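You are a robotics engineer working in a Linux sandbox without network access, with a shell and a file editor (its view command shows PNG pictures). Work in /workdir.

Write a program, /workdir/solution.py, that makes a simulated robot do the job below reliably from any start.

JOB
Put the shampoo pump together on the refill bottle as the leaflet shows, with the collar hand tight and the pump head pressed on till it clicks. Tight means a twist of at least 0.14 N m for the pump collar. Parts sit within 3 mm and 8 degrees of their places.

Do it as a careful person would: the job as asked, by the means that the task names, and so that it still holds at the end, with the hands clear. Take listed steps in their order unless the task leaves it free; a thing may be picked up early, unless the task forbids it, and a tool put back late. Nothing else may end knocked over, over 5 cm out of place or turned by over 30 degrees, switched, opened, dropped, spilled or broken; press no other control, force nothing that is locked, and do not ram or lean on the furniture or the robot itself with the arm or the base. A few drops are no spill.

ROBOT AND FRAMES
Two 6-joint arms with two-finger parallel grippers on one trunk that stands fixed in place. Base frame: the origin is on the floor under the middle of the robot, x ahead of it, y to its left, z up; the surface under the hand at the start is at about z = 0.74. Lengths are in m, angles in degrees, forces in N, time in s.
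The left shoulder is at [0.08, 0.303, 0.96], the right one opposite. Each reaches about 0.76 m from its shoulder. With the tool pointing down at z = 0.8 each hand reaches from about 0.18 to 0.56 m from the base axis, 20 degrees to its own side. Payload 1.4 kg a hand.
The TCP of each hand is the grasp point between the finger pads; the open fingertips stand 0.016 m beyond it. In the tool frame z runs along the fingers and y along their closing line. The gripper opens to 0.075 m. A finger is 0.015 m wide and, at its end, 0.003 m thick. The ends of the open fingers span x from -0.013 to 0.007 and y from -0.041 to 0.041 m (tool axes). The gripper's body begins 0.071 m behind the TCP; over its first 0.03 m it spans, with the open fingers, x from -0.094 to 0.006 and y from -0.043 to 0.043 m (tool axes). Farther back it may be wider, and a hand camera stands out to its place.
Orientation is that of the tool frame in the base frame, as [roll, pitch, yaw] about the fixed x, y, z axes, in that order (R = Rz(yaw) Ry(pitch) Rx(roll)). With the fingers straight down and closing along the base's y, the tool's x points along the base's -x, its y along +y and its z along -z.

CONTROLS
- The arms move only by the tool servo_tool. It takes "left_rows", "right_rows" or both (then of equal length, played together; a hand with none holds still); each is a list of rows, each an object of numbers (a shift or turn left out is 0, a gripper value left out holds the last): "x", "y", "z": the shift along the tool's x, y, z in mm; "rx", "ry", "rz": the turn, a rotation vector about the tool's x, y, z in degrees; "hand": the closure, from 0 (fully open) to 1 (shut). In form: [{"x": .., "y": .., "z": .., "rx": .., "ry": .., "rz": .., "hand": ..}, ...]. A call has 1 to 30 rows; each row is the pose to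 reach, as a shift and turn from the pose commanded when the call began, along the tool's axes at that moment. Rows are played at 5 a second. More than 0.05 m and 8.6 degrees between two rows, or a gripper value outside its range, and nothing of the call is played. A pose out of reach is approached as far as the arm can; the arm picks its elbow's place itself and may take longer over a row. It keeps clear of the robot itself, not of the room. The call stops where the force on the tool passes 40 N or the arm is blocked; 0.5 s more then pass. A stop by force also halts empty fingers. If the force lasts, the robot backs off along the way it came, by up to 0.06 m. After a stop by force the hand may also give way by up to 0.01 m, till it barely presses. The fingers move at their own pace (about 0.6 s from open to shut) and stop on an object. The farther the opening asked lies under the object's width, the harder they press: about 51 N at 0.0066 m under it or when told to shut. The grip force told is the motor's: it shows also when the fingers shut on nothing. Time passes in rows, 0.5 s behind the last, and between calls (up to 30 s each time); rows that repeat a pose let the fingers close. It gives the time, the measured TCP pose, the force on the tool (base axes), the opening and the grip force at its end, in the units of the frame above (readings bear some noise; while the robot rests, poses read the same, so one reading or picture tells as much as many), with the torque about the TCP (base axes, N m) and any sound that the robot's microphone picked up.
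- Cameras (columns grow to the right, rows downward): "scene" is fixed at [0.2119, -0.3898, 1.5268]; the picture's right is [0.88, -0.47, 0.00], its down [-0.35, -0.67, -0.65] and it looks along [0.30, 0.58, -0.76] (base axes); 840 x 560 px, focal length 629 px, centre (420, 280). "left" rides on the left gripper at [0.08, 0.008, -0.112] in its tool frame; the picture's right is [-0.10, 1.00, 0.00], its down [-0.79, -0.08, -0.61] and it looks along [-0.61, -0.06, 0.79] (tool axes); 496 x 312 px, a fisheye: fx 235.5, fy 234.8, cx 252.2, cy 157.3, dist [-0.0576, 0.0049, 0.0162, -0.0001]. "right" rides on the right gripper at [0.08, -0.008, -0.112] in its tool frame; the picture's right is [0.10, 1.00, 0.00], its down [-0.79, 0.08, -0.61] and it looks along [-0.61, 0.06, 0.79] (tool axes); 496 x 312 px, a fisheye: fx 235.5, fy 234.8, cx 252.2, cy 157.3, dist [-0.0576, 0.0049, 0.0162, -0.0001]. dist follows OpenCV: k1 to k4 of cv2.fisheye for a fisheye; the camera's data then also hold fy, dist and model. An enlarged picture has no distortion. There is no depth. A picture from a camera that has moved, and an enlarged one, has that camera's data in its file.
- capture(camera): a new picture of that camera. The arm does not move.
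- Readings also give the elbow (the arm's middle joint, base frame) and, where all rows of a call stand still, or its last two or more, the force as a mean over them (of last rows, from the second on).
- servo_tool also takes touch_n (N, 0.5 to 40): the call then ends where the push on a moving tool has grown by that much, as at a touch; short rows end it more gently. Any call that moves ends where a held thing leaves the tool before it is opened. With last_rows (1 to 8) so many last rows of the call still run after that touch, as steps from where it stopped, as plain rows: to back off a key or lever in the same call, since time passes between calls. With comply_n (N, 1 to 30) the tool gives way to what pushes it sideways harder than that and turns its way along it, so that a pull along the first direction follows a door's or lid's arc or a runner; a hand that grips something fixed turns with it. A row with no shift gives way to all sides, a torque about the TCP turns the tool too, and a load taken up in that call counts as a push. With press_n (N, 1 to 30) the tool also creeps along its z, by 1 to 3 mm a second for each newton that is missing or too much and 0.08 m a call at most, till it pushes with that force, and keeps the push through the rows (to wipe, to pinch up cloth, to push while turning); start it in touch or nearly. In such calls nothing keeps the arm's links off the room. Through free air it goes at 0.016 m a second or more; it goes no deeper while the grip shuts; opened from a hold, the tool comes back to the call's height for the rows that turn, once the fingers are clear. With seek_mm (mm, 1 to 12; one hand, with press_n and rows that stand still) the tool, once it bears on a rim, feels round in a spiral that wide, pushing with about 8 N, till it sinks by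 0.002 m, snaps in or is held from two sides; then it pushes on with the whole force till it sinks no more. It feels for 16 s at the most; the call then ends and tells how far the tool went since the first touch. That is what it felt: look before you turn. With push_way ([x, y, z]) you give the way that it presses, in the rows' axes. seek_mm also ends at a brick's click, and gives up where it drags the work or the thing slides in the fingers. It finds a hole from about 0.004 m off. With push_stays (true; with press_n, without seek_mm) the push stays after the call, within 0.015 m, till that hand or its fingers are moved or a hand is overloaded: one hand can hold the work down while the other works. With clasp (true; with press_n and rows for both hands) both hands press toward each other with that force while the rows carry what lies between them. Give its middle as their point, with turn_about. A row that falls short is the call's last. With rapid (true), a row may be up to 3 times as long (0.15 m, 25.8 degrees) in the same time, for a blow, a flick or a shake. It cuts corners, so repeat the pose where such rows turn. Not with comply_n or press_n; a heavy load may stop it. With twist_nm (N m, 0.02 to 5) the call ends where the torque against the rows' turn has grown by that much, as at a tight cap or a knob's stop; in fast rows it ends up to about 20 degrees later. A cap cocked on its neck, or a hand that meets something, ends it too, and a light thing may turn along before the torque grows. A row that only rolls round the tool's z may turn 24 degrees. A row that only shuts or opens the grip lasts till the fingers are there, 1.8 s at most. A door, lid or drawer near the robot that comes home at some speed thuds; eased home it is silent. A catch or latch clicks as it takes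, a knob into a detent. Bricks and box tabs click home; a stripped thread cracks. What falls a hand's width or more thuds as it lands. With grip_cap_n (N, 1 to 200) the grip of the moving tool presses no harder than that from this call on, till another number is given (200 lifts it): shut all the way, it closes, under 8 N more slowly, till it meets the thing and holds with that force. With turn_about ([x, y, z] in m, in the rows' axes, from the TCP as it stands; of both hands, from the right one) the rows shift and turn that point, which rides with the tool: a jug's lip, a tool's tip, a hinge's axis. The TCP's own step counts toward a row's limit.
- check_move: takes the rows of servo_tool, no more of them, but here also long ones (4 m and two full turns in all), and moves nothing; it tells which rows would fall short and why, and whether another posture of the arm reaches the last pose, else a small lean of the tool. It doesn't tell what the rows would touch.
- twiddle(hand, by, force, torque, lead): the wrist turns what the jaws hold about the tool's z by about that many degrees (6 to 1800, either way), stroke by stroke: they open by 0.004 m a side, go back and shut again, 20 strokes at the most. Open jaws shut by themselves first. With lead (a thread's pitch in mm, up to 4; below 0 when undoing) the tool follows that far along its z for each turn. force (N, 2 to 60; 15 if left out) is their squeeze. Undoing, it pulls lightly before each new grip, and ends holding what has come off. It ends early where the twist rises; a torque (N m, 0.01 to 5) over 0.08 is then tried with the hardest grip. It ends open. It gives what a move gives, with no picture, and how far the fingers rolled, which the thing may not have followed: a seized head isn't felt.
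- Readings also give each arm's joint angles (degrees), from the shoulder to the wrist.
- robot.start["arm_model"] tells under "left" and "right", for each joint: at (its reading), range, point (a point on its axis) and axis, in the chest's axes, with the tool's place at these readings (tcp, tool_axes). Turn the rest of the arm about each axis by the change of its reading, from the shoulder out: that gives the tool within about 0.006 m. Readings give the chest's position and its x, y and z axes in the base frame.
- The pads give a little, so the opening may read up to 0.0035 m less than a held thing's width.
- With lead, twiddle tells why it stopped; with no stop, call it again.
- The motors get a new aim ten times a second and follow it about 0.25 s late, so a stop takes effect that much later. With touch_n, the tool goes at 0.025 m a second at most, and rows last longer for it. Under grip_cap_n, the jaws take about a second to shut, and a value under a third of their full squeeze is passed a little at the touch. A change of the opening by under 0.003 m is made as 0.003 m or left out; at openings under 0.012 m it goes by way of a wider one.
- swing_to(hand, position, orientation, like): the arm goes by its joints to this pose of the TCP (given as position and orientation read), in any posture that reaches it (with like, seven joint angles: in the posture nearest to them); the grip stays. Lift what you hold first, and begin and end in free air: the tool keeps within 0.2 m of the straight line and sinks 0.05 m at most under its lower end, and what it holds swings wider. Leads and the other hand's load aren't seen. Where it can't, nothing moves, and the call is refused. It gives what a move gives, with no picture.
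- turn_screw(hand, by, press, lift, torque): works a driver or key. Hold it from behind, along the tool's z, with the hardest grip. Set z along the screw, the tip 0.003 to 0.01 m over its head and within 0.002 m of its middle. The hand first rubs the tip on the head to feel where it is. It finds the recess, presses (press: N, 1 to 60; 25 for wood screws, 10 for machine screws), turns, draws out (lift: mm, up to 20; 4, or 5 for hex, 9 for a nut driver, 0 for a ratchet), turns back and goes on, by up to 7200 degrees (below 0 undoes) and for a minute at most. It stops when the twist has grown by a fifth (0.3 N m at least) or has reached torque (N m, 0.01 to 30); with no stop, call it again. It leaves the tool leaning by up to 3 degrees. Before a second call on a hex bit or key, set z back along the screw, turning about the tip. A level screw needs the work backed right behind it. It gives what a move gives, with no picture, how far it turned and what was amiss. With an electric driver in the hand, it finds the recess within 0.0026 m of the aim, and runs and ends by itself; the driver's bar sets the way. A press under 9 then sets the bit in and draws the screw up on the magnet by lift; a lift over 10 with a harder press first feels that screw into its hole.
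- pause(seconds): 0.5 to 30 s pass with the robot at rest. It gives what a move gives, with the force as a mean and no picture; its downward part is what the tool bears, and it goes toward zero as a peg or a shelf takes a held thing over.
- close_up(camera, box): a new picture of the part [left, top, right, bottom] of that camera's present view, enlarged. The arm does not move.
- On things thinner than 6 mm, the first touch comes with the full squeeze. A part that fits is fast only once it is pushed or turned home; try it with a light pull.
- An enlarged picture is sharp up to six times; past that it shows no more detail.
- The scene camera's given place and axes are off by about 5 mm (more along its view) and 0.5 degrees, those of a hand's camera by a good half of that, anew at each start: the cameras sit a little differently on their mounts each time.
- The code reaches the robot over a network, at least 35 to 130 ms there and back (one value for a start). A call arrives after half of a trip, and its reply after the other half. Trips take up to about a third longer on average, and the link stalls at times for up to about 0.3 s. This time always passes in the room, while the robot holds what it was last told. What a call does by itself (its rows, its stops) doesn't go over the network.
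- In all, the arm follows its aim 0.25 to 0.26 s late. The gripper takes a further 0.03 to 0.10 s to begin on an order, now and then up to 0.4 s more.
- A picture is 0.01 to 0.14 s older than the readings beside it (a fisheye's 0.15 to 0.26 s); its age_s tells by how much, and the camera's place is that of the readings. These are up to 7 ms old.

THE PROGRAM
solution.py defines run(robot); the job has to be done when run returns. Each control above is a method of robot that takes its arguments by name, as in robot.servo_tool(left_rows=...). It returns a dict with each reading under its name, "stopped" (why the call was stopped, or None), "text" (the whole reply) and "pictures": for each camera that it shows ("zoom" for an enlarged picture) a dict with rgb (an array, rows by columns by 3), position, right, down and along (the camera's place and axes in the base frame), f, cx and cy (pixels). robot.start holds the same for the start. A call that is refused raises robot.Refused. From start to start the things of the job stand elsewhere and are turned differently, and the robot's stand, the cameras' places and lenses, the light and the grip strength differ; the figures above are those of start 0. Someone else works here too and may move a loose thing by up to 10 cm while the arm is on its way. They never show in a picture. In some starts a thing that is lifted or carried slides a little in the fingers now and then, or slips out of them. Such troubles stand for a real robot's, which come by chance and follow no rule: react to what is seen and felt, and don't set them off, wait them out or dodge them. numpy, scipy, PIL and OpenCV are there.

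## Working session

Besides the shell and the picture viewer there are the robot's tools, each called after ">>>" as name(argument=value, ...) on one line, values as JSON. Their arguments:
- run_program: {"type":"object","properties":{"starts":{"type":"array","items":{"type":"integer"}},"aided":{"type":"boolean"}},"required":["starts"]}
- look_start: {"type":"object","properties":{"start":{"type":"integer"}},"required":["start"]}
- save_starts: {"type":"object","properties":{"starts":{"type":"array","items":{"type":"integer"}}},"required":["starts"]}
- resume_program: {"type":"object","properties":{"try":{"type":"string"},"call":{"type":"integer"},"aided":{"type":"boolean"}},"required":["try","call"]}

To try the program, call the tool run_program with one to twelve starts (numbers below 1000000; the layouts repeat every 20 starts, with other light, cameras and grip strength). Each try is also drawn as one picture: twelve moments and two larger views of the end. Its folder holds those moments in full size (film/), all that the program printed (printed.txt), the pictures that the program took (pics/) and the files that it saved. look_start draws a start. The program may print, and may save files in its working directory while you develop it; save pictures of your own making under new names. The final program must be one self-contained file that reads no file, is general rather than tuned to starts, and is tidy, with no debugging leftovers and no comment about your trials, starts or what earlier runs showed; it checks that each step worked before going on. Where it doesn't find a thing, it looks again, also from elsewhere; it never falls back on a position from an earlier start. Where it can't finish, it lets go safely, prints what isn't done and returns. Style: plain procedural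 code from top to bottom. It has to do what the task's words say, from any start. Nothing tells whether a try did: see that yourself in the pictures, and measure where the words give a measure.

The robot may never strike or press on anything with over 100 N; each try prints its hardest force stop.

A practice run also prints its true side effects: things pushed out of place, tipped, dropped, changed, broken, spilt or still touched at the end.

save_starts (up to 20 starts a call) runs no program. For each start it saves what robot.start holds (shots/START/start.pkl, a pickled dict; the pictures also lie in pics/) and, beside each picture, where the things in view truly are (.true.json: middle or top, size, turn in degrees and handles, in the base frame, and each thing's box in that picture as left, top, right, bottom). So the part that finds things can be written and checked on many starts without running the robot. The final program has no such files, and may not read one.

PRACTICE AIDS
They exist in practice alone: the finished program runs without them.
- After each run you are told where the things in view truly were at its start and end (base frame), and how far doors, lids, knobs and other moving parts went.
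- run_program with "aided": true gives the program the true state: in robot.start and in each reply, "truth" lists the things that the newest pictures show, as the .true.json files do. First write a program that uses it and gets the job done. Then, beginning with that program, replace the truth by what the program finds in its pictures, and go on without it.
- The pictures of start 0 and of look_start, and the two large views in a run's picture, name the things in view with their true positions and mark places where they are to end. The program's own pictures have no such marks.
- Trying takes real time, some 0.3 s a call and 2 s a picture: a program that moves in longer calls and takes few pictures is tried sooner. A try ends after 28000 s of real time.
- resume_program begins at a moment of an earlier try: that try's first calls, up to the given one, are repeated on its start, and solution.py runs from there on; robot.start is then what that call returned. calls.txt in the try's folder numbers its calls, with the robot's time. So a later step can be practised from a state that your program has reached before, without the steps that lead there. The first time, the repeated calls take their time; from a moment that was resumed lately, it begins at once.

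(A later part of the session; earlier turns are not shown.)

```bash
cd /workdir; cat src/a_base.py src/c_shape.py src/d_models.py src/e_fit.py
```

```text
"""Assemble the shampoo pump on its refill bottle. Lengths are in mm, angles in degrees."""
import collections
import functools
import itertools

import cv2
import numpy as np
from scipy.ndimage import map_coordinates
from scipy.sparse import coo_matrix
from scipy.sparse.csgraph import connected_components
from scipy.spatial import ConvexHull
from scipy.spatial.transform import Rotation

RAD = np.pi / 180
UP = np.array([0.0, 0.0, 1.0])
TABLE = 740.0


# ---------------------------------------------------------------- poses

def rot(vector):
    return Rotation.from_rotvec(np.asarray(vector, float) * RAD).as_matrix()


def rotvec(R):
    return Rotation.from_matrix(R[..., :3, :3]).as_rotvec() / RAD


def pose(R=np.eye(3), p=(0, 0, 0)):
    T = np.eye(4)
    T[:3, :3], T[:3, 3] = R[:3, :3], p
    return T


def shift(x=0.0, y=0.0, z=0.0):
    return pose(p=(x, y, z))


def turn(axis, angle):
    i, j = (axis + 1) % 3, (axis + 2) % 3
    T = np.eye(4)
    T[i, i] = T[j, j] = np.cos(angle * RAD)
    T[j, i] = np.sin(angle * RAD)
    T[i, j] = -T[j, i]
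    return T


def rx(angle):
    return turn(0, angle)


def ry(angle):
    return turn(1, angle)


def rz(angle):
    return turn(2, angle)


def inv(T):
    return pose(T[:3, :3].T, -T[:3, :3].T @ T[:3, 3])


def at(T, points):
    return np.asarray(points, float) @ T[:3, :3].T + T[:3, 3]


def norm(v):
    return np.sqrt(np.einsum("...i,...i", v, v))


def unit(v):
    v = np.asarray(v, float)
    return v / np.maximum(norm(v), 1e-9)[..., None]


def angle_between(a, b):
    return np.degrees(np.arccos(np.clip(unit(a) @ unit(b), -1, 1)))


def tipping(a, b):
    """The shortest rotation that takes direction a to direction b."""
    return rot(unit(np.cross(a, b) + [1e-9, 0, 0]) * angle_between(a, b))


def moved(T, frame, step):
    """T after a shift and a turn that are given in the axes of frame, about its origin."""
    return frame @ pose(rot(step[3:]), step[:3]) @ inv(frame) @ T


def nudged(T, step):
    """T after a shift and a turn about its own origin, in base axes."""
    return moved(T, shift(*T[:3, 3]), step)


def gap(A, B):
    """The step that nudges A onto B."""
    return np.r_[B[:3, 3] - A[:3, 3], rotvec(B[:3, :3] @ A[:3, :3].T)]


def heading(v):
    return np.degrees(np.arctan2(v[1], v[0]))


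def wrap(angle):
    return (angle + 180) % 360 - 180


# ---------------------------------------------------------------- arms

SIDE = {"left": 1, "right": -1}
OTHER = {"left": "right", "right": "left"}
LOW = np.array([-148.0, -88, 2, -88, 2, -118])
HIGH = np.array([173.0, 118, 175, 88, 178, 118])
SHOULDER, UPPER_ARM, FOREARM, ELBOW_BEND, WRIST = 20.0, 264.0, 252.3, 13.76, 74.0
HAND = np.array([44.0, 0, 166.3])
FLEX = np.array([0, 0.04, 0.15, 0.25, 0.55, 0])  # degrees of give per N m of weight


def chain(hand, q):
    """The tool pose at the joint angles q, with a point on each joint and its axis."""
    s = SIDE[hand]
    j1 = shift(60, 300 * s, 960) @ rz(-s * q[0])
    j2 = j1 @ shift(SHOULDER) @ ry(q[1])
    j3 = j2 @ shift(z=UPPER_ARM) @ ry(q[2] - ELBOW_BEND)
    j4 = j3 @ shift(z=FOREARM) @ ry(q[3] + ELBOW_BEND)
    j5 = j4 @ shift(z=WRIST) @ rx(-s * (q[4] - 90))
    j6 = j5 @ rz(-s * q[5])
    points = np.array([j[:3, 3] for j in (j1, j2, j3, j4, j5, j6)])
    axes = np.array([-s * UP, j2[:3, 1], j2[:3, 1], j2[:3, 1], -s * j5[:3, 0], -s * j6[:3, 2]])
    return j6 @ shift(*HAND), points, axes


def forward(hand, q):
    return chain(hand, q)[0]


def inverse(hand, T):
    """Joint angles for the tool pose T, or None where it is out of reach."""
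    s = SIDE[hand]
    w = at(T, -HAND) - [60, 300 * s, 960]
    swing = heading(w)
    z = rz(-swing)[:3, :3] @ T[:3, 2]
    pitch = np.degrees(np.arctan2(z[0], z[2])) % 360
    lean = np.degrees(np.arcsin(np.clip(z[1], -1, 1)))
    out = np.hypot(w[0], w[1]) - SHOULDER - WRIST * np.sin(pitch * RAD)
    up = w[2] - WRIST * np.cos(pitch * RAD)
    c = (out ** 2 + up ** 2 - UPPER_ARM ** 2 - FOREARM ** 2) / (2 * UPPER_ARM * FOREARM)
    if abs(c) > 1:
        return None
    elbow = np.arccos(c)
    q2 = np.degrees(np.arctan2(out, up) - np.arctan2(FOREARM * np.sin(elbow), UPPER_ARM + FOREARM * c))
    q3 = np.degrees(elbow) + ELBOW_BEND
    roll = heading((rz(swing) @ ry(pitch) @ rx(-lean))[:3, :3].T @ T[:3, 0])
    return np.array([-s * swing, q2, q3, pitch - q2 - q3, 90 + s * lean, -s * roll])


def sag(hand, q):
    """How far the arm's own weight bends each joint past its motor."""
    T, points, axes = chain(hand, q)
    centres = np.vstack([(points[1:4] + points[2:5]) / 2, at(T, [[-44, 0, -140], [-40, 0, -90]])])
    weights = np.array([11.8, 9.8, 4.4, 3.9, 3.9]) * np.triu(np.ones((6, 5)), -1)
    lever = (weights @ centres - weights.sum(1)[:, None] * points) / 1000
    return FLEX * (lever[:, 0] * axes[:, 1] - lever[:, 1] * axes[:, 0])


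def read_pose(reply, hand):
    R = Rotation.from_euler("xyz", reply[hand + "_orientation"], degrees=True).as_matrix()
    return pose(R, np.array(reply[hand + "_position"]) * 1000)


def read_joints(reply, hand):
    return np.delete(np.array(reply[hand + "_joint angles"], float), 2)



# ---------------------------------------------------------------- shapes

CELL = 0.25


def box(low, high):
    return np.array(list(itertools.product(*zip(low, high))), float)


def disc(radius, z, x=0.0, y=0.0, count=16):
    a = np.linspace(0, 2 * np.pi, count, endpoint=False)
    return np.c_[x + radius * np.cos(a), y + radius * np.sin(a), np.full(count, z)]


def stud(radius, low, high, x, y):
    return np.vstack([disc(radius, z, x, y, 10) for z in (low, high)])


def skin(corners, spacing):
    """Points spread over the faces of a convex block."""
    points = []
    for a, b, c in corners[ConvexHull(corners).simplices]:
        n = int(max(norm(b - a), norm(c - a), norm(c - b)) / spacing) + 1
        points += [a + (i * (b - a) + j * (c - a)) / n for i in range(n + 1) for j in range(n + 1 - i)]
    points = np.array(points)
    return np.vstack([corners, points[np.unique((points // spacing), axis=0, return_index=True)[1]]])


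def solid(colour, profile=(), blocks=(), spacing=1.5, wiry=False, slop=0.3):
    """A body made of a closed (radius, height) profile turned about z and of convex blocks.

    Its edges are listed as rows of point, tangent and the normals of the two faces that meet there. Slop says how
    far the edges in a picture may lie from them.
    """
    ring = np.array(profile, float).reshape(-1, 2)
    body = {"profile": ring, "normals": unit(np.roll(ring, -1, 0) - ring)[:, ::-1] * [1, -1],
            "planes": [], "spacing": spacing, "colour": colour, "wiry": wiry, "slop": slop, "riders": []}
    body["pieces"] = [np.vstack([disc(*a), disc(*b)]) for a, b in zip(ring, ring[1:]) if a[1] != b[1]] + list(blocks)
    edges = []
    for (r, z), before, after in zip(ring, np.roll(body["normals"], 1, 0), body["normals"]):
        a = np.linspace(0, 2 * np.pi, int(2 * np.pi * r / spacing), endpoint=False)
        out = np.c_[np.cos(a), np.sin(a), 0 * a]
        edges.append(np.stack([out * r + UP * z, np.cross(UP, out), out * before[0] + UP * before[1],
                               out * after[0] + UP * after[1]], 1))
    if len(ring):
        body["field"] = profile_field(ring)
    for corners in blocks:
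        hull = ConvexHull(corners)
        normals = hull.equations[:, :3]
        body["planes"].append(np.unique(hull.equations.round(4), axis=0))
        for face, k in np.ndindex(hull.neighbors.shape):
            other = hull.neighbors[face, k]
            if face < other and normals[face] @ normals[other] < 0.9999:
                a, b = hull.points[np.delete(hull.simplices[face], k)]
                edges.append([[p, unit(b - a), normals[face], normals[other]] for p in dots(a, b, spacing)])
    edges = np.concatenate(edges)
    body["edges"] = edges[distance(body, edges[:, 0] + 0.4 * (edges[:, 2] + edges[:, 3])) > 0.1]
    body["middle"] = (edges[:, 0].min(0) + edges[:, 0].max(0)) / 2
    body["half"] = abs(np.vstack(body["pieces"]) - body["middle"]).max(0)
    body["radius"] = norm(edges[:, 0] - body["middle"]).max()
    return body


def dots(a, b, spacing):
    count = max(int(norm(b - a) / spacing + 0.5), 1)
    return a + (np.arange(count)[:, None] + 0.5) / count * (b - a)


def profile_field(ring):
    """Signed distances to a profile on a grid that reaches 5 mm beyond it."""
    r, z = np.meshgrid(np.arange(0, ring[:, 0].max() + 5, CELL), np.arange(-5, ring[:, 1].max() + 5, CELL))
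    grid = np.stack([r, z], -1)
    nearest, inside = np.full(r.shape, np.inf), np.zeros(r.shape, bool)
    for a, b in zip(ring, np.roll(ring, -1, 0)):
        if a[0] or b[0]:
            t = np.clip((grid - a) @ (b - a) / ((b - a) @ (b - a)), 0, 1)
            nearest = np.minimum(nearest, norm(grid - a - t[..., None] * (b - a)))
        if a[1] != b[1]:
            inside ^= ((a[1] > z) != (b[1] > z)) & (r < a[0] + (z - a[1]) * (b[0] - a[0]) / (b[1] - a[1]))
    return np.where(inside, -nearest, nearest)


def distance(body, points):
    """Signed distance from points in the body's frame to the body."""
    d = np.full(points.shape[:-1], np.inf)
    if "field" in body:
        r, z = np.hypot(points[..., 0], points[..., 1]) / CELL, (points[..., 2] + 5) / CELL
        rows, columns = body["field"].shape
        i, j = np.minimum(np.maximum(z, 0), rows - 1), np.minimum(r, columns - 1)
        d = body["field"][(i + 0.5).astype(int), (j + 0.5).astype(int)] + 0.9 * CELL * np.hypot(z - i, r - j)
    for planes in body["planes"]:
        d = np.minimum(d, (points @ planes[:, :3].T + planes[:, 3]).max(-1))
    return d


def outline(body, eye):
    """The edges that face an eye in the body's frame: points, tangents, outward ways, and which are contours."""
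    point, tangent, first, second = body["edges"].transpose(1, 0, 2)
    sight = unit(eye - point)
    a, b = (sight * first).sum(1), (sight * second).sum(1)
    contour = (a > 0) != (b > 0)
    keep = contour | ((np.minimum(a, b) > 0.2) & ((first * second).sum(1) < 0.8))
    rows = [(point[keep], tangent[keep], (first + second)[keep], contour[keep])]
    ring, away = body["profile"], np.hypot(eye[0], eye[1])
    for start, end, (out, up) in zip(ring, np.roll(ring, -1, 0), body["normals"]):
        c = (out * start[0] + up * (start[1] - eye[2])) / (out * away + 1e-9)
        if out > 0.05 and abs(c) < 1:
            along = dots(start, end, body["spacing"])
            for a in heading(eye) * RAD + np.arccos(c) * np.array([-1, 1]):
                frame, ones = np.array([[np.cos(a), np.sin(a), 0], UP]), np.ones((len(along), 1))
                rows.append((along @ frame, ones * ([-up, out] @ frame), ones * ([out, up] @ frame), ones[:, 0] > 0))
    return [np.concatenate(column) for column in zip(*rows)]


def hidden(points, eye, body, T, margin):
    """Which points have the body at T, grown by margin, between them and the eye."""
    points, eye = at(inv(T), points), at(inv(T), eye)
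    way, length = unit(eye - points), norm(eye - points)
    nearest = ((body["middle"] - points) * way).sum(1)
    half = (body["radius"] + max(margin, 0)) ** 2 - norm(body["middle"] - points) ** 2 + nearest ** 2
    half = np.sqrt(np.maximum(half, 0))
    t, end = np.maximum(nearest - half, 0.7), np.minimum(nearest + half, length)
    blocked = np.zeros(len(points), bool)
    live = np.flatnonzero(t < end)
    while len(live):
        d = distance(body, points[live] + t[live, None] * way[live]) - margin
        blocked[live[d < 0]] = True
        t[live] += np.maximum(d, 1.2)
        live = live[(d >= 0) & (t[live] < end[live])]
    return blocked


# ---------------------------------------------------------------- the things and the grippers

def sphere(radius, height):
    return [(radius * np.sin(a * RAD) * (a < 180), height - radius * np.cos(a * RAD)) for a in range(0, 181, 20)]


# Each body stands on z = 0 the way up that it is built in. The nozzle, and the bottle's label turned by 90, face x.
VALVE_BOARD = [box((-85, -75, 0), (85, 75, 8)), box((-15.5, 25, 7), (15.5, 56, 80))]
PLUNGER_BOARD = [box((-80, -75, 0), (80, 75, 8))]
BODIES = {
    "bottle": solid("amber", [(0, 0), (26.5, 0), (28.6, 2.5), (28.6, 83), (26.3, 92), (18.6, 102.3), (18.6, 122),
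                              (16.3, 122), (16.3, 3), (0, 3)], spacing=2.5, slop=0.8),
    "seal": solid("red", [(12.7, 0), (14.2, 0), (15.6, 1.4), (15.6, 6), (18.5, 6), (18.5, 11), (13.7, 11),
                          (12.7, 10)]),
    "barrel": solid("white", [(0, 0), (2.4, 0), (3.5, 1), (3.5, 69), (9, 69), (12.25, 74), (12.25, 119), (18.3, 119),
                              (18.3, 123), (13, 123), (13, 131), (11, 131), (9.9, 129.8), (9.9, 75), (0, 75)]),
    "ball": solid("black", sphere(6.5, 6.5)),
    "spring": solid("white", [(0, 0), (8.9, 0), (8.9, 29.8), (0, 29.8)], wiry=True),
    "piston": solid("blue", [(0, 0), (7.8, 0), (9, 1.2), (9, 11), (8, 11.7), (5.9, 11.7), (5.9, 48.5), (4.5, 50),
                             (0, 50)]),
    "collar": solid("black", [(20, 0), (22.9, 0), (22.9, 30.5), (22, 33.3), (21, 35.5), (6.6, 35.5), (6.6, 32.3),
                              (20, 32.3)]),
    "head": solid("black", [(6.2, 0), (10.4, 0), (10.4, 12.4), (14, 12.4), (14, 21.8), (12, 24), (0, 24), (0, 12),
                            (6.2, 12)], [box((12, -4, 14), (46, 4, 21)), box((39.5, -2.2, 8), (44, 2.2, 15))]),
    "valve board": solid("pine", blocks=VALVE_BOARD + [stud(6, 7, 16, 56, 32), stud(11.5, 7, 12, -51, -39)], spacing=8),
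    "plunger board": solid("pine", blocks=PLUNGER_BOARD + [stud(6, 7, 16, -22, -42), stud(15, 7, 16, -43, 40)],
                           spacing=8),
}
for thing in BODIES.values():
    thing["skin"] = skin(np.vstack(thing["pieces"]), 7)
# What a camera makes out of a lying thing. Of the mirror-bright ball, that is the patch where it reflects the room.
LOOKS = {**BODIES, "ball": solid("grey", sphere(4.6, 8.9), spacing=1),
         "valve board": solid("pine", blocks=VALVE_BOARD, spacing=5),
         "plunger board": solid("pine", blocks=PLUNGER_BOARD, spacing=5)}
POST = solid("pine", blocks=VALVE_BOARD[1:], spacing=8)
PARTS = ["seal", "barrel", "ball", "spring", "piston", "collar", "head"]
BOARDS = ["valve board", "plunger board"]
LABEL = 71.0  # how far the label reaches round the bottle to either side of its middle
DECK = solid("black", blocks=[box((-80, -415, TABLE), (162, 415, 893))], spacing=100)  # what the arms stand on
WALL = solid("white", blocks=[box((-200, 565, TABLE), (1000, 700, 1600))], spacing=300)  # seen from between the boards

OPEN = 75.0
# A finger's cross-sections in the tool frame: z, x from and to, thickness.
SECTIONS = [(15.5, -4.2, 4.4, 0.8), (14, -5.4, 6.1, 2.5), (-0.5, -18.3, 6.1, 5.1), (-12.5, -31, 6, 7.4),
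            (-32.5, -51, 9.5, 13), (-48, -80, 13, 22), (-53, -94, 15, 27), (-64, -94, 15, 27)]


def finger_blocks(side):
    cuts = [[(x, side * y, z) for x in (low, high) for y in (0, thick)] for z, low, high, thick in SECTIONS]
    return [np.array(sum(cuts[a:b], []), float) for a, b in ((0, 3), (2, 4), (3, 5), (4, 6), (5, 8))]


CUBE = np.array([15.5, 23, 15.5])
PALM_BLOCKS = [box((-94, -45, -88), (8, 45, -62)), stud(31, -170, -86, -44, 0), box((-96, -25, -122), (-70, 25, -86))]
CAMERA_BLOCKS = [box((-20, -14, -130), (78, 14, -114)), at(shift(87, 0, -121.5) @ ry(-37.5), box(-CUBE, CUBE))]
PALM = solid("black", blocks=PALM_BLOCKS, spacing=20)
CAMERA = solid("black", blocks=CAMERA_BLOCKS, spacing=20)
FINGERS = {side: solid("black", blocks=finger_blocks(side), spacing=6) for side in (-1, 1)}
FINGERTIPS = {side: solid("black", blocks=finger_blocks(side)[:2], spacing=0.6) for side in (-1, 1)}
for fingertip in FINGERTIPS.values():
    fingertip["edges"] = fingertip["edges"][fingertip["edges"][:, 0, 2] > -5]
PALM_SKIN = np.vstack([skin(block, 14) for block in PALM_BLOCKS + CAMERA_BLOCKS])
FINGER_SKIN = np.vstack([skin(block, spacing) for block, spacing in zip(finger_blocks(1), (3, 5, 7, 10, 12))])
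TIPS = shift(z=12)


# ---------------------------------------------------------------- fitting models to pictures

SEEN, WELL_SEEN = 0.4, 0.58  # shares of a thing's edges that the pictures bear out


def ramp(x, low, high):
    return np.minimum(np.maximum((x - low) / (high - low), 0), 1)


def tones(rgb):
    """Redness, blueness and brightness, as logarithms. Where red is burnt out, it is judged by the blue."""
    logs = np.log(np.asarray(rgb, np.float32) + 4)
    red, blue = logs[..., 0] - logs[..., 1], logs[..., 2] - logs[..., 1]
    return np.stack([np.where(rgb[..., 0] > 248, np.maximum(red, -0.72 * blue), red), blue, logs[..., 1]], -1)


def table_tones(rgb, usual):
    """The table's tones in one picture: the camera's usual ones, at the brightness of this exposure."""
    sample = tones(rgb[::8, ::8]).reshape(-1, 3)
    light = sample[(norm(sample[:, :2] - usual[:2]) < 0.09) & (abs(sample[:, 2] - usual[2]) < 0.6), 2]
    return np.array([*usual[:2], np.median(np.r_[light, np.full(150, usual[2])])], np.float32)


def likeness(colour, rgb, table):
    """How well pixels match a named colour, from 0 to 1, judged against the table's tones."""
    red, blue, light = np.moveaxis(tones(rgb) - table, -1, 0)
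    cool = blue - red
    if colour == "red":
        return ramp(np.minimum(red, red + blue + 0.1), 0.15, 0.35)
    if colour == "blue":
        return ramp(cool, 0.6, 0.85)
    if colour == "amber":
        return ramp(cool, -0.18, -0.38) * ramp(red + blue, 0.3, 0.15)
    if colour == "pine":
        return (0.4 + 0.6 * ramp(red + 0.65 * blue, -0.015, -0.05)) * ramp(cool, 0.33, 0.23)
    grey = ramp(cool, 0.18, 0.33) * ramp(cool, 0.85, 0.65)
    if colour == "white":
        return grey * ramp(light, -0.7, -0.35)
    if colour == "black":
        dark = ramp(light, -0.65, -1.0) * ramp(abs(cool - 0.25), 0.65, 0.45)
        return np.maximum(dark, grey * ramp(light, 0.25, -0.05))
    return grey


def project(view, points):
    p = at(inv(view["T"]), points)
    return p[..., :2] / np.maximum(p[..., 2:], 1) * view["f"] + [view["cx"] - 0.5, view["cy"] - 0.5]


def visible_edges(view, body, T, others):
    """A body's edge points that the view shows, with tangents, outward ways and which lie on the silhouette."""
    eye = view["T"][:3, 3]
    points, tangents, outward, contour = outline(body, at(inv(T), eye))
    points, tangents, outward = at(T, points), tangents @ T[:3, :3].T, unit(outward @ T[:3, :3].T)
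    across = np.cross(tangents, unit(points - eye))
    pixels = project(view, points)
    keep = np.flatnonzero((norm(across) > 0.3) & ((pixels > 6) & (pixels < len(view["rgb"]) - 7)).all(1))
    across = unit(across) * np.sign((across * outward).sum(1))[:, None]
    keep = keep[~hidden(points[keep] + 0.3 * outward[keep], eye, body, T, -0.1)]
    for other, place, margin in others:
        keep = keep[~hidden(points[keep] + unit(eye - points[keep]) * margin, eye, other, place, margin)]
    beyond = points[keep] + 0.7 * across[keep]
    free = contour[keep] & ~hidden(beyond + (beyond - eye), eye, body, T, 0)
    return points[keep], tangents[keep], across[keep], free


def coils(view, T):
    """A picture, from 0 to 60, of where a view shows the spring at T.

    It is known by thin wires side by side across its axis, and against the table also by its colour.
    """
    middle = at(T, BODIES["spring"]["middle"])
    way = unit(project(view, middle + T[:3, 2]) - project(view, middle)) * view["f"] / norm(middle - view["T"][:3, 3])

    def smoothed(picture, how, length):
        half = (way * length / 2).clip(-40, 40).round().astype(int)
        size = abs(half).max()
        line = cv2.line(np.zeros((2 * size + 1, 2 * size + 1), np.uint8), size - half, size + half, 1)
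        return cv2.morphologyEx(picture, how, line)

    picture = tones(view["rgb"]) @ np.float32([[0, -2], [0, 2], [1, 0]])
    thin = norm(smoothed(picture, cv2.MORPH_CLOSE, 3.5) - smoothed(picture, cv2.MORPH_OPEN, 3.5))
    grey = likeness("grey", view["rgb"], view["table"])
    wires = np.maximum(ramp(thin, 0.08, 0.4) * (0.25 + 0.75 * grey), grey * (middle[2] < TABLE + 60))
    return 60 * smoothed(wires, cv2.MORPH_CLOSE, 7)


def edge_offsets(view, body, points, tangents, across, free, reach):
    """How far across each edge point the picture's edge lies, how much it counts, and how plain it is."""
    pixels = project(view, points)
    step = project(view, points + across) - pixels
    along = project(view, points + tangents) - pixels
    s = np.linspace(-1, 1, 31) * max(1.3 * reach, 7 / np.median(norm(step)))
    beside = np.array([-0.3, 0, 0.3]) * body["spacing"]
    grid = pixels[:, None] + s[:, None] * step[:, None] + beside[:, None, None, None] * along[:, None]
    rgb = cv2.remap(view["coils" if body["wiry"] else "rgb"], grid.reshape(-1, len(s), 2).astype(np.float32), None,
                    cv2.INTER_LINEAR, borderMode=cv2.BORDER_REPLICATE).reshape(3, len(points), len(s), -1).mean(0)
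    like = rgb[..., 0] / 60 if body["wiry"] else likeness(body["colour"], rgb, view["table"])
    slope = norm(rgb[:, 4:-2] + rgb[:, 5:-1] - rgb[:, 1:-5] - rgb[:, 2:-4]) / 2
    within, without = (like[:, :-6] + like[:, 1:-5]) / 2, (like[:, 5:-1] + like[:, 6:]) / 2
    gate = np.where(free[:, None], within * (1 - 0.75 * without) + 0.06, 0.4 * within * without + 0.02)
    clear = np.maximum(slope - np.quantile(slope, 0.25, axis=1)[:, None], 0)
    merit = (gate * clear ** 2 / (clear ** 2 + 100))[:, 1:-1]
    merit *= (slope[:, 1:-1] >= slope[:, :-2]) & (slope[:, 1:-1] >= slope[:, 2:])
    k = (merit * np.exp(-(s[4:-4] / s[-4]) ** 2) * clear[:, 1:-1] ** 0.3).argmax(1)
    rows = np.arange(len(k))
    a, b, c = slope[rows, k], slope[rows, k + 1], slope[rows, k + 2]
    offset = s[k + 4] + np.clip((a - c) / np.minimum(a - 2 * b + c, -1e-6) / 2, -1, 1) * (s[1] - s[0])
    return offset, merit[rows, k], ramp(clear[rows, k + 1], 2.5, 7) * (0.5 + 0.5 * like[:, :15].max(1))


def leverage(frame, points, across):
    """How far each of the six motions of a frame carries the points across their edges."""
    way = across @ frame[:3, :3]
    return np.c_[way, np.cross(at(inv(frame), points), way) * RAD]


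def fit(views, guesses, others=(), reaches=(5, 4, 3, 2, 1.4, 1, 1)):
    """Lay models onto their edges in several views at once.

    guesses maps a name to (body, pose, frame, doubt): doubt says how far the pose may be off along and about the
    axes of frame. Bodies may ride on the body. Views taken from one stand of a camera share its error. Returns the
    poses; for each the share of its visible edges that the pictures bear out; and the cameras.
    """
    if "spring" in guesses:
        views = [dict(view, coils=coils(view, guesses["spring"][1])) for view in views]
    stands = {view["stand"]: view for view in views}
    keys = list(guesses) + list(stands)
    doubt = np.concatenate([guess[3] for guess in guesses.values()] + [view["doubt"] for view in stands.values()])
    slot = {key: slice(6 * i, 6 * i + 6) for i, key in enumerate(keys)}
    x = np.zeros(len(doubt))
    for reach in reaches:
        poses = {name: moved(T, frame, x[slot[name]]) for name, (_, T, frame, _) in guesses.items()}
        members = [(name, member, poses[name] @ P) for name, (body, *_) in guesses.items()
                   for member, P in [(body, np.eye(4)), *body["riders"]]]
        rows, names = [], []
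        for view, (name, body, T) in itertools.product(views, members):
            seen = dict(view, T=moved(view["T"], view["T"], x[slot[view["stand"]]]))
            rest = [(other, P, 0) for _, other, P in members if other is not body]
            points, tangents, across, free = visible_edges(seen, body, T, [*view["hands"], *others, *rest])
            if len(points) < 4:
                continue
            offset, merit, plain = edge_offsets(seen, body, points, tangents, across, free, reach)
            J = np.zeros((len(points), len(x)))
            J[:, slot[name]] = leverage(guesses[name][2], points, across)
            J[:, slot[view["stand"]]] = -leverage(view["T"], points, across)
            pixel, slop = norm(points - seen["T"][:3, 3]) / view["f"], np.full(len(points), body["slop"])
            rows.append(np.c_[offset + J @ x, merit * (free | (reach < 2.5)), pixel, plain, slop, J])
            names += [name] * len(points)
        if not rows:
            return poses, dict.fromkeys(guesses, 0), {stand: view["T"] for stand, view in stands.items()}
        rows = np.concatenate(rows)
        (target, merit, pixel, plain, slop), J = rows[:, :5].T, rows[:, 5:]
        for width in (1, 0.5, 0.3, 0.2):
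            scale = np.hypot(width * reach, pixel)
            weight = merit / (1 + ((target - J @ x) / scale) ** 2) ** 2 / (slop ** 2 + pixel ** 2 + reach ** 2 / 25)
            x = np.linalg.solve(J.T @ (J * weight[:, None]) + np.diag(doubt ** -2.0), J.T @ (weight * target))
    agrees = plain * (abs(target - J @ x) < slop + pixel)
    support = {name: np.average(agrees, weights=(np.array(names) == name) / slop) if names.count(name) >= 12 else 0
               for name in guesses}
    return ({name: moved(T, frame, x[slot[name]]) for name, (_, T, frame, _) in guesses.items()}, support,
            {stand: moved(view["T"], view["T"], x[slot[stand]]) for stand, view in stands.items()})


def fit_hard(views, guesses, others, names, tries=12):
    """Fit, and start anew from farther off for as long as the pictures do not bear out the named things well."""
    best, rng = fit(views, guesses, others), np.random.default_rng(0)
    needed = sum(best[1].values()) + 0.08
    for turn in range(tries):
        name = min(names, key=best[1].get)
        if best[1][name] > WELL_SEEN:
            break
        body, T, frame, doubt = guesses[name]
        if turn % 3:
            result = fit(views, guesses | {name: (body, moved(T, frame, rng.normal(0, 2 * doubt)), frame, doubt)}, others)
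        else:
            shaken = [dict(view, T=moved(view["T"], view["T"], rng.normal(0, view["doubt"]) * bool(turn))) for view in views]
            result = fit(shaken, guesses, others, (11, 9, 7, 5, 4, 3, 2, 1.4, 1, 1))
        if sum(result[1].values()) > needed:
            best, needed = result, sum(result[1].values())
    return best
```

```bash
cd /workdir; cat src/f_robot.py src/h_calib.py src/k_survey.py
```

```text
# ---------------------------------------------------------------- driving the arms

PLAY = np.array([0.27, 0.66, 0.5, 0.45, 0.42, 0.4])  # how far friction lets each joint trail its command
DROOP = np.array([0, 0, 0.17, 0, 0, 0])
SHAKE = np.outer([1.6, -1.35, 1.1, -0.85, 0.6, -0.35, 0], PLAY * [1, 1, -1, 1, 1, 1])
STIFFNESS = np.array([80, 80, 80, 10, 10, 10]) * RAD  # N m per degree
JAWS = shift(y=1.2)  # the middle between the fingers, seen from the tool frame

arms = {}           # for each hand: its calibration, its last readings, its command and what it holds
places = {}         # the pose of each thing that is not in a hand
unsure = set()      # things that have to be looked for before they are taken
built = ["bottle"]  # the bottle and the parts that are on it
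fixed = {}          # bodies that are only to be kept clear of
sounds = []         # what the microphone has picked up


def true_pose(hand, q):
    """Where the jaws really are when the motors read q."""
    arm = arms[hand]
    return arm["base"] @ forward(hand, q + arm["offset"] + sag(hand, q)) @ JAWS


def tool(hand):
    return true_pose(hand, arms[hand]["q"])


def joints_for(hand, T, spare=2.0):
    """The motor angles that bring the jaws to T, or None where a joint would have less than spare left."""
    q = inverse(hand, inv(arms[hand]["base"]) @ T @ inv(JAWS))
    if q is None:
        return None
    q = q - arms[hand]["offset"]
    if (q < LOW + spare).any() or (q > HIGH - spare).any() or q[2] < ELBOW_BEND + 8 + spare:
        return None
    return q - sag(hand, q)


def note(reply):
    for hand, arm in arms.items():
        q = inverse(hand, read_pose(reply, hand))
        arm["q"] = read_joints(reply, hand) if q is None else q
        arm["opening"] = reply[hand + "_grip_width"] * 1000
    sounds.append(str(reply.get("heard", "")))
    return reply


def ease(robot, hand):
    """Set the hand's command to where the hand is, so that it is known again and presses on nothing."""
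    arm = arms[hand]
    arm["command"] = q = arm["q"]
    T = forward(hand, q)
    angles = Rotation.from_matrix(T[:3, :3]).as_euler("xyz", degrees=True)
    try:
        note(robot.swing_to(hand=hand, position=(T[:3, 3] / 1000).tolist(), orientation=angles.tolist(),
                            like=np.insert(q, 2, 0).tolist()))
    except robot.Refused:
        pass


def split(hand, start, end):
    """The fewest rows that take a hand from one posture to the next."""
    step = gap(forward(hand, start), forward(hand, end))
    return np.linspace(start, end, int(max(norm(step[:3]) / 44, norm(step[3:]) / 7.8)) + 2)[1:]


def command(robot, paths, **options):
    """Send joint commands for one or both hands. Returns the last reply."""
    paths = {hand: np.vstack([split(hand, a, b) for a, b in itertools.pairwise([arms[hand]["command"], *path])])
             for hand, path in paths.items()}
    count = max(len(path) for path in paths.values())
    for first in range(0, count, 30):
        rows = {}
        for hand, path in paths.items():
            start = inv(forward(hand, arms[hand]["command"]))
            part = [path[min(i, len(path) - 1)] for i in range(first, min(first + 30, count))]
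            steps = [start @ forward(hand, q) for q in part]
            rows[hand + "_rows"] = [dict(zip(("x", "y", "z", "rx", "ry", "rz"), np.r_[T[:3, 3], rotvec(T)].tolist()))
                                    for T in steps]
            arms[hand]["command"] = part[-1]
        reply = note(robot.servo_tool(**rows, **options))
        if reply["stopped"]:
            for hand in paths:
                ease(robot, hand)
            break
    return reply


def follow(robot, paths, **options):
    """Take the joints through these angles, leading each by its play. Returns the last reply."""
    commands = {}
    for hand, path in paths.items():
        arm = arms[hand]
        last, lead, commands[hand] = arm["q"], arm["command"] + DROOP - arm["q"], []
        for q in [*path, path[-1]]:
            lead = np.clip(lead + 8 * (q - last), -PLAY, PLAY)
            commands[hand].append(q - DROOP + lead)
            last = q
    return command(robot, commands, **options)


def paced(count):
    """Fractions of a way for count rows, starting and ending slowly."""
    t = np.arange(1, count + 1) / count
    return 0.45 * t + 0.55 * t * t * (3 - 2 * t)


def sweep(hand, start, end, speed=1.0):
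    """Rows straight through joint space, none longer than a row may be."""
    poses = [forward(hand, start + (end - start) * t) for t in np.linspace(0, 1, 9)]
    steps = np.array([gap(a, b) for a, b in zip(poses, poses[1:])])
    count = 8 * max(norm(steps[:, :3]).max() / 30, norm(steps[:, 3:]).max() / 5.6) / speed
    return [start + (end - start) * t for t in paced(int(count) + 1)]


def glide(robot, hand, goal, pace=12.0, **options):
    """Move the jaws on a straight line, pace mm a row. Returns whether nothing stopped them."""
    start = tool(hand)
    step = gap(start, goal)
    count = int(max(norm(step[:3]) / pace, norm(step[3:]) / 3)) + 1
    path = [joints_for(hand, nudged(start, step * t), -1) for t in paced(count)]
    path = list(itertools.takewhile(lambda q: q is not None, path))
    return bool(path) and not follow(robot, {hand: path}, **options)["stopped"] and len(path) == count


def settle(robot, hand, goal, point):
    """Shake the joints free of their friction till a point that rides with the jaws is near its place."""
    q, bias = joints_for(hand, goal, -1), 0
    for _ in range(4):
        if q is None or norm((at(tool(hand), point) - at(goal, point)) * [1, 1, 0.3]) < 0.7:
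            return
        command(robot, {hand: list(q - DROOP + bias + SHAKE)})
        bias += 0.5 * (q - arms[hand]["q"])


def pressing(hand, T, force):
    """The joint angles to aim at for the fingertips at T to press straight down with a force."""
    q = joints_for(hand, T, -30)
    T, points, axes = chain(hand, q)
    return q - force * np.cross(axes, at(T, TIPS[:3, 3]) - points)[:, 2] / 1000 * (1 / STIFFNESS + FLEX)


def jaws(robot, hand, opening, force=0):
    """Open the jaws to a width, or shut them with a force."""
    options = {"grip_cap_n": force} if force else {}
    rows = [{"hand": float(np.clip(1 - opening / OPEN, 0, 1))}] * (4 if force else 1)
    arms[hand]["shut"] = bool(force)
    return note(robot.servo_tool(**{hand + "_rows": rows}, **options))


# ---------------------------------------------------------------- taking pictures

def camera_pose(picture):
    u, _, v = np.linalg.svd(np.c_[picture["right"], picture["down"], picture["along"]])
    return pose(u @ v, np.array(picture["position"]) * 1000)


def bent(lens, angle):
    """How far from the middle of a fisheye picture, in focal lengths, a ray at this angle falls."""
    return angle * (1 + sum(k * angle ** (2 * i + 2) for i, k in enumerate(lens["dist"])))


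def gripper(T, opening, margin=0.0):
    """The bodies of a gripper with their poses and margins."""
    fingers = [(FINGERS[side], T @ shift(y=side * opening / 2), margin / 3) for side in (-1, 1)]
    return fingers + [(PALM, T, margin)]


def locate_view(view):
    """Work out from a view's readings where its camera and the two grippers were."""
    hand, poses = view["hand"], {hand: true_pose(hand, q) for hand, (q, _) in view["readings"].items()}
    view["T"] = poses[hand] @ arms[hand]["mount"]
    other = OTHER[hand]
    view["hands"] = (gripper(poses[hand], view["readings"][hand][1], 1.5)
                     + gripper(poses[other], view["readings"][other][1], 5) + [(CAMERA, poses[other], 5)])
    return view


def close_up(robot, hand, point, radius):
    """An enlarged picture from a hand's camera of what lies within radius of a point, or None if out of view."""
    arm = arms[hand]
    lens, p = arm["lens"], at(inv(tool(hand) @ arm["mount"]), point)
    height, width = lens["size"]
    middle = [lens["cx"], lens["cy"]] + lens["f"] * unit(p[:2]) * bent(lens, angle_between(p, UP) * RAD)
    if not (30 < middle[0] < width - 30 and 0 < middle[1] < height):
        return None
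    half = np.clip(lens["f"] * np.arctan(radius / norm(p)), 41, 120)
    middle = np.clip(middle, half, [width - half, height - half])
    picture = robot.close_up(camera=hand, box=np.r_[middle - half, middle + half].round().astype(int).tolist())
    picture = picture["pictures"]["zoom"]
    return locate_view({"rgb": cv2.GaussianBlur(picture["rgb"], (0, 0), 0.8), "f": picture["f"], "cx": picture["cx"],
                        "cy": picture["cy"], "hand": hand, "table": table_tones(picture["rgb"], arm["table"]),
                        "stand": (hand, *arm["q"]), "doubt": np.array([1, 1, 1, 0.12, 0.12, 0.12]),
                        "readings": {h: (a["q"], a["opening"]) for h, a in arms.items()}})


def aimed(hand, eye, target, roll=0.0, lift=18.0):
    """The pose of the jaws at which the camera sees the target from eye, clear of the fingers."""
    along = unit(np.asarray(target, float) - eye)
    right = unit(np.cross(UP, along + [1e-3, 0, 0]))
    right = unit(right - along * (right @ along))
    return pose(np.c_[right, np.cross(along, right), along], eye) @ rz(roll) @ rx(-lift) @ inv(arms[hand]["mount"])


# ---------------------------------------------------------------- calibrating the arms by their own pictures

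def fit_mount(robot, hand):
    """Correct the camera's place on the gripper by where it sees the two fingertips."""
    T, half = tool(hand), arms[hand]["opening"] / 2
    views = [close_up(robot, hand, at(T, [0, side * half, 2]), 24) for side in (-1, 1)]
    for view in views:
        view.update(hands=[], doubt=np.array([4, 4, 6, 0.01, 0.01, 0.01]))
    dump(hand + "_tips.pkl", (views, T, half))  # DEBUG
    guesses = {side: (FINGERTIPS[side], T @ shift(y=side * half), T, np.full(6, 0.01)) for side in (-1, 1)}
    _, support, cameras = fit(views, guesses, reaches=(7, 7, 5, 3, 2, 1.4, 1, 1))
    log("mount", hand, support, gap(T @ arms[hand]["mount"], cameras[views[0]["stand"]]))  # DEBUG
    seen = min(support.values()) > 0.25
    if seen:
        arms[hand]["mount"] = inv(T) @ cameras[views[0]["stand"]]
    return seen


def features(lens, grey, mask):
    """Rays to the distinctive spots of a fisheye picture, and their descriptors."""
    large = cv2.resize(grey, None, fx=2, fy=2, interpolation=cv2.INTER_CUBIC)
    spots, marks = cv2.SIFT_create(1200, contrastThreshold=0.02).detectAndCompute(large, mask)
    flat = (np.array([spot.pt for spot in spots]) + 0.25) / 2 - 0.5 - [lens["cx"], lens["cy"]]
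    flat /= [lens["f"], lens["fy"]]
    angles = np.linspace(0, 1.4, 300)
    angle = np.interp(norm(flat), bent(lens, angles), angles)
    return np.c_[unit(flat) * np.sin(angle)[:, None], np.cos(angle)], np.sqrt(marks / marks.sum(1, keepdims=True))


def tracks(shots):
    """Spots that three or more pictures share: for each sighting its picture, its spot and its ray."""
    masks = {}
    for hand in SIDE:
        own_body = np.percentile([shot["grey"] for shot in shots if shot["hand"] == hand], 85, axis=0) < 110
        masks[hand] = cv2.resize(1 - cv2.dilate(own_body.astype(np.uint8), np.ones((7, 7))), None, fx=2, fy=2)
    found = [features(arms[shot["hand"]]["lens"], shot["grey"], masks[shot["hand"]]) for shot in shots]
    first = np.cumsum([0] + [len(rays) for rays, _ in found])
    links = []
    for i, j in itertools.combinations(range(len(shots)), 2):
        alike = found[i][1] @ found[j][1].T
        best, (second, top) = alike.argmax(1), np.partition(alike, -2, axis=1)[:, -2:].T
        own = np.flatnonzero((alike.argmax(0)[best] == np.arange(len(best))) & (1 - top < 0.55 * (1 - second)))
        if len(own) >= 15:
            a, b = found[i][0][own], found[j][0][best[own]]
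            _, good = cv2.findEssentialMat(a[:, :2] / a[:, 2:], b[:, :2] / b[:, 2:], np.eye(3), cv2.USAC_DEFAULT,
                                           0.999, 0.003)
            if good is not None and good.sum() >= 14:
                links.append(np.c_[first[i] + own, first[j] + best[own]][good.ravel() > 0])
    links = np.concatenate(links).T
    _, spot = connected_components(coo_matrix((np.ones(links.shape[1]), links), (first[-1],) * 2), directed=False)
    shot = np.repeat(np.arange(len(shots)), np.diff(first))
    seen = coo_matrix((np.ones(len(spot)), (spot, shot))).toarray()
    keep = ((seen.sum(1) >= 3) & (seen.max(1) == 1))[spot]
    return shot[keep], np.unique(spot[keep], return_inverse=True)[1], np.vstack([rays for rays, _ in found])[keep]


def totals(index, values):
    out = np.zeros((index.max() + 1, *values.shape[1:]))
    np.add.at(out, index, values)
    return out


def calibrate(shots):
    """Find the joints' zero errors and the cameras' and shoulders' true places by bundle adjustment.

    Returns the spots that the pictures share, in the base frame.
    """
    shot, spot, rays = tracks(shots)
    nominal = {hand: arms[hand]["mount"] for hand in SIDE}
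    own = {"left": slice(0, 18), "right": slice(18, 36)}
    doubt = np.r_[np.concatenate([[2.0] * 6 + [arms[hand]["mount doubt"]] * 3 + [0.25] * 3 + [8, 3, 2, 0.3, 0.3, 0.001]
                                  for hand in own]), np.full(6 * len(shots), 0.1)]
    x, count = np.zeros(len(doubt)), len(shots)

    def camera(i, x):
        hand = shots[i]["hand"]
        offset, mount, base = x[own[hand]].reshape(3, 6)
        arms[hand].update(offset=offset, mount=moved(nominal[hand], TIPS, mount),
                          base=moved(np.eye(4), shift(60, 300 * SIDE[hand], 960), base))
        return true_pose(hand, shots[i]["q"] + x[36 + 6 * i:42 + 6 * i]) @ arms[hand]["mount"]

    for step, scale in enumerate([0.1] * 3 + [0.03] * 3 + [0.01] * 4 + [0.004] * 4 + [0.002] * 8):
        if step in (0, 10):
            J = np.zeros((count, 6, len(x)))
            for i in range(count):
                columns, here = own[shots[i]["hand"]], camera(i, x)
                J[i, :, columns] = np.transpose([gap(here, camera(i, x + d / 100)) * 100 for d in np.eye(len(x))[columns]])
                J[i, :, 36 + 6 * i:42 + 6 * i] = J[i, :, columns][:, :6]
            J = J.reshape(6 * count, -1)
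        cameras = np.array([camera(i, x) for i in range(count)])
        eye, ray = cameras[shot, :3, 3], np.einsum("nij,nj->ni", cameras[shot, :3, :3], rays)
        if step == 0:
            flat = np.eye(3) - ray[:, :, None] * ray[:, None]
            spots = np.linalg.solve(totals(spot, flat + 1e-6 * np.eye(3)), totals(spot, flat @ eye[..., None]))[..., 0]
            depth = (totals(spot, ((spots[spot] - eye) * ray).sum(1)) / np.bincount(spot))[spot]
            depth = np.where(depth > 100, np.clip(depth, 200, 3000), 1500)
            spots = totals(spot, eye + ray * depth[:, None]) / np.bincount(spot)[:, None]
        way = unit(spots[spot] - eye)
        root = 2 / np.sqrt(scale ** 2 + norm(way - ray) ** 2)[:, None, None]
        miss = root * (way - ray)[..., None]
        by_spot = root * (np.eye(3) - way[:, :, None] * way[:, None]) / norm(spots[spot] - eye)[:, None, None]
        by_camera = np.concatenate([-by_spot, root * RAD * np.cross(np.eye(3), ray[:, None])], 2)
        loose = np.linalg.inv(totals(spot, by_spot.mT @ by_spot) + 3e-6 * np.eye(3))
        pull = totals(spot, by_spot.mT @ miss)
        both = np.zeros((count, len(spots), 6, 3))
        both[shot, spot] = by_camera.mT @ by_spot
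        through, both = [m.transpose(0, 2, 1, 3).reshape(6 * count, -1) for m in (both @ loose, both)]
        firm, push = -through @ both.T, -through @ pull.ravel()
        for i in range(count):
            rows = by_camera[shot == i].reshape(-1, 6)
            firm[6 * i:6 * i + 6, 6 * i:6 * i + 6] += rows.T @ rows
            push[6 * i:6 * i + 6] += rows.T @ miss[shot == i].ravel()
        change = -np.linalg.solve(J.T @ firm @ J + np.diag(doubt ** -2.0), J.T @ push + x / doubt ** 2)
        x += change
        spots -= (loose @ (pull + (both.T @ J @ change).reshape(-1, 3, 1)))[..., 0]
    for i in range(count):
        camera(i, x)
    log("calibration", len(spots), np.bincount(shot), np.median(norm(way - ray)) * 235, x[:18], x[18:36], x[36:].std())  # DEBUG
    return spots[totals(spot, norm(way - ray)) / np.bincount(spot) < 0.003]


# ---------------------------------------------------------------- the first look round

# Joint angles, well above everything on the table, that show it from many sides and turn every joint.
SURVEY = np.array([[-19, 33, 71, 70, 85, -62], [-13, -11, 136, 3, 75, -51], [23, -6, 134, 6, 106, -82],
                   [14, 39, 61, 79, 96, -20], [12, 29, 77, 65, 105, 50], [5, 13, 109, 20, 58, 71],
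                   [-4, -22, 139, 19, 86, -1], [24, -31, 114, 73, 117, 53], [-25, 21, 106, 82, 56, 39]], float)


def wake(robot):
    for hand in SIDE:
        picture = robot.start["pictures"][hand]
        lens = {key: picture[key] for key in ("f", "fy", "cx", "cy", "dist")} | {"size": picture["rgb"].shape[:2]}
        arms[hand] = {"base": np.eye(4), "offset": np.zeros(6), "lens": lens, "holds": {}, "shut": False,
                      "mount": inv(read_pose(robot.start, hand) @ JAWS) @ camera_pose(picture)}
    note(robot.start)
    for hand in SIDE:
        ease(robot, hand)


def look_round(robot):
    """Take both hands through the survey poses. Returns fisheye shots for calibration and enlarged views."""
    shots, views = [], []
    for step, (left, right) in enumerate([(REST, REST), *zip(SURVEY, np.roll(SURVEY, -4, 0))]):
        follow(robot, {hand: sweep(hand, arms[hand]["q"], q) for hand, q in zip(SIDE, (left, right))})
        note(robot.pause(seconds=0.5))
        for hand, s in SIDE.items():
            rgb = robot.capture(camera=hand)["pictures"][hand]["rgb"]
            shots.append({"hand": hand, "q": arms[hand]["q"], "grey": cv2.cvtColor(rgb, cv2.COLOR_RGB2GRAY)})
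            if step == 0:
                arms[hand]["table"] = np.median(tones(rgb[10:90, 150:350]), (0, 1))
                arms[hand]["mount doubt"] = 0.4 if fit_mount(robot, hand) else 3
            else:
                views += [close_up(robot, hand, [500, s * y, TABLE], 170) for y in (90, 350)]
    return shots, [view for view in views if view]


def survey(robot):
    """Look round, calibrate the arms, and enter everything that is seen in places."""
    wake(robot)
    shots, views = look_round(robot)
    spots = calibrate(shots)
    for hand, arm in arms.items():
        arm["table"] = np.median([tones(view["rgb"][::8, ::8]) for view in views if view["hand"] == hand], (0, 1, 2))
    for view in views:
        locate_view(view)["table"] = table_tones(view["rgb"], arms[view["hand"]]["table"])
    fixed.update(deck=(DECK, np.eye(4), 1.0), leaflet=find_leaflet(spots))
    find_boards(views)
    fixed["wall"] = (WALL, shift(y=np.mean([places[board][1, 3] for board in BOARDS])), 1.0)
    for name in ("bottle", "collar", "piston", "seal", "barrel", "head", "spring", "ball"):
        T, support = find(views, name)
        if support > 0.28:
            places[name] = T
        if support < 0.65 or name == "spring" and T[2, 2] < 0.985:
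            unsure.add(name)
    fixed["leaflet"] = find_leaflet(at(level(), spots))
```

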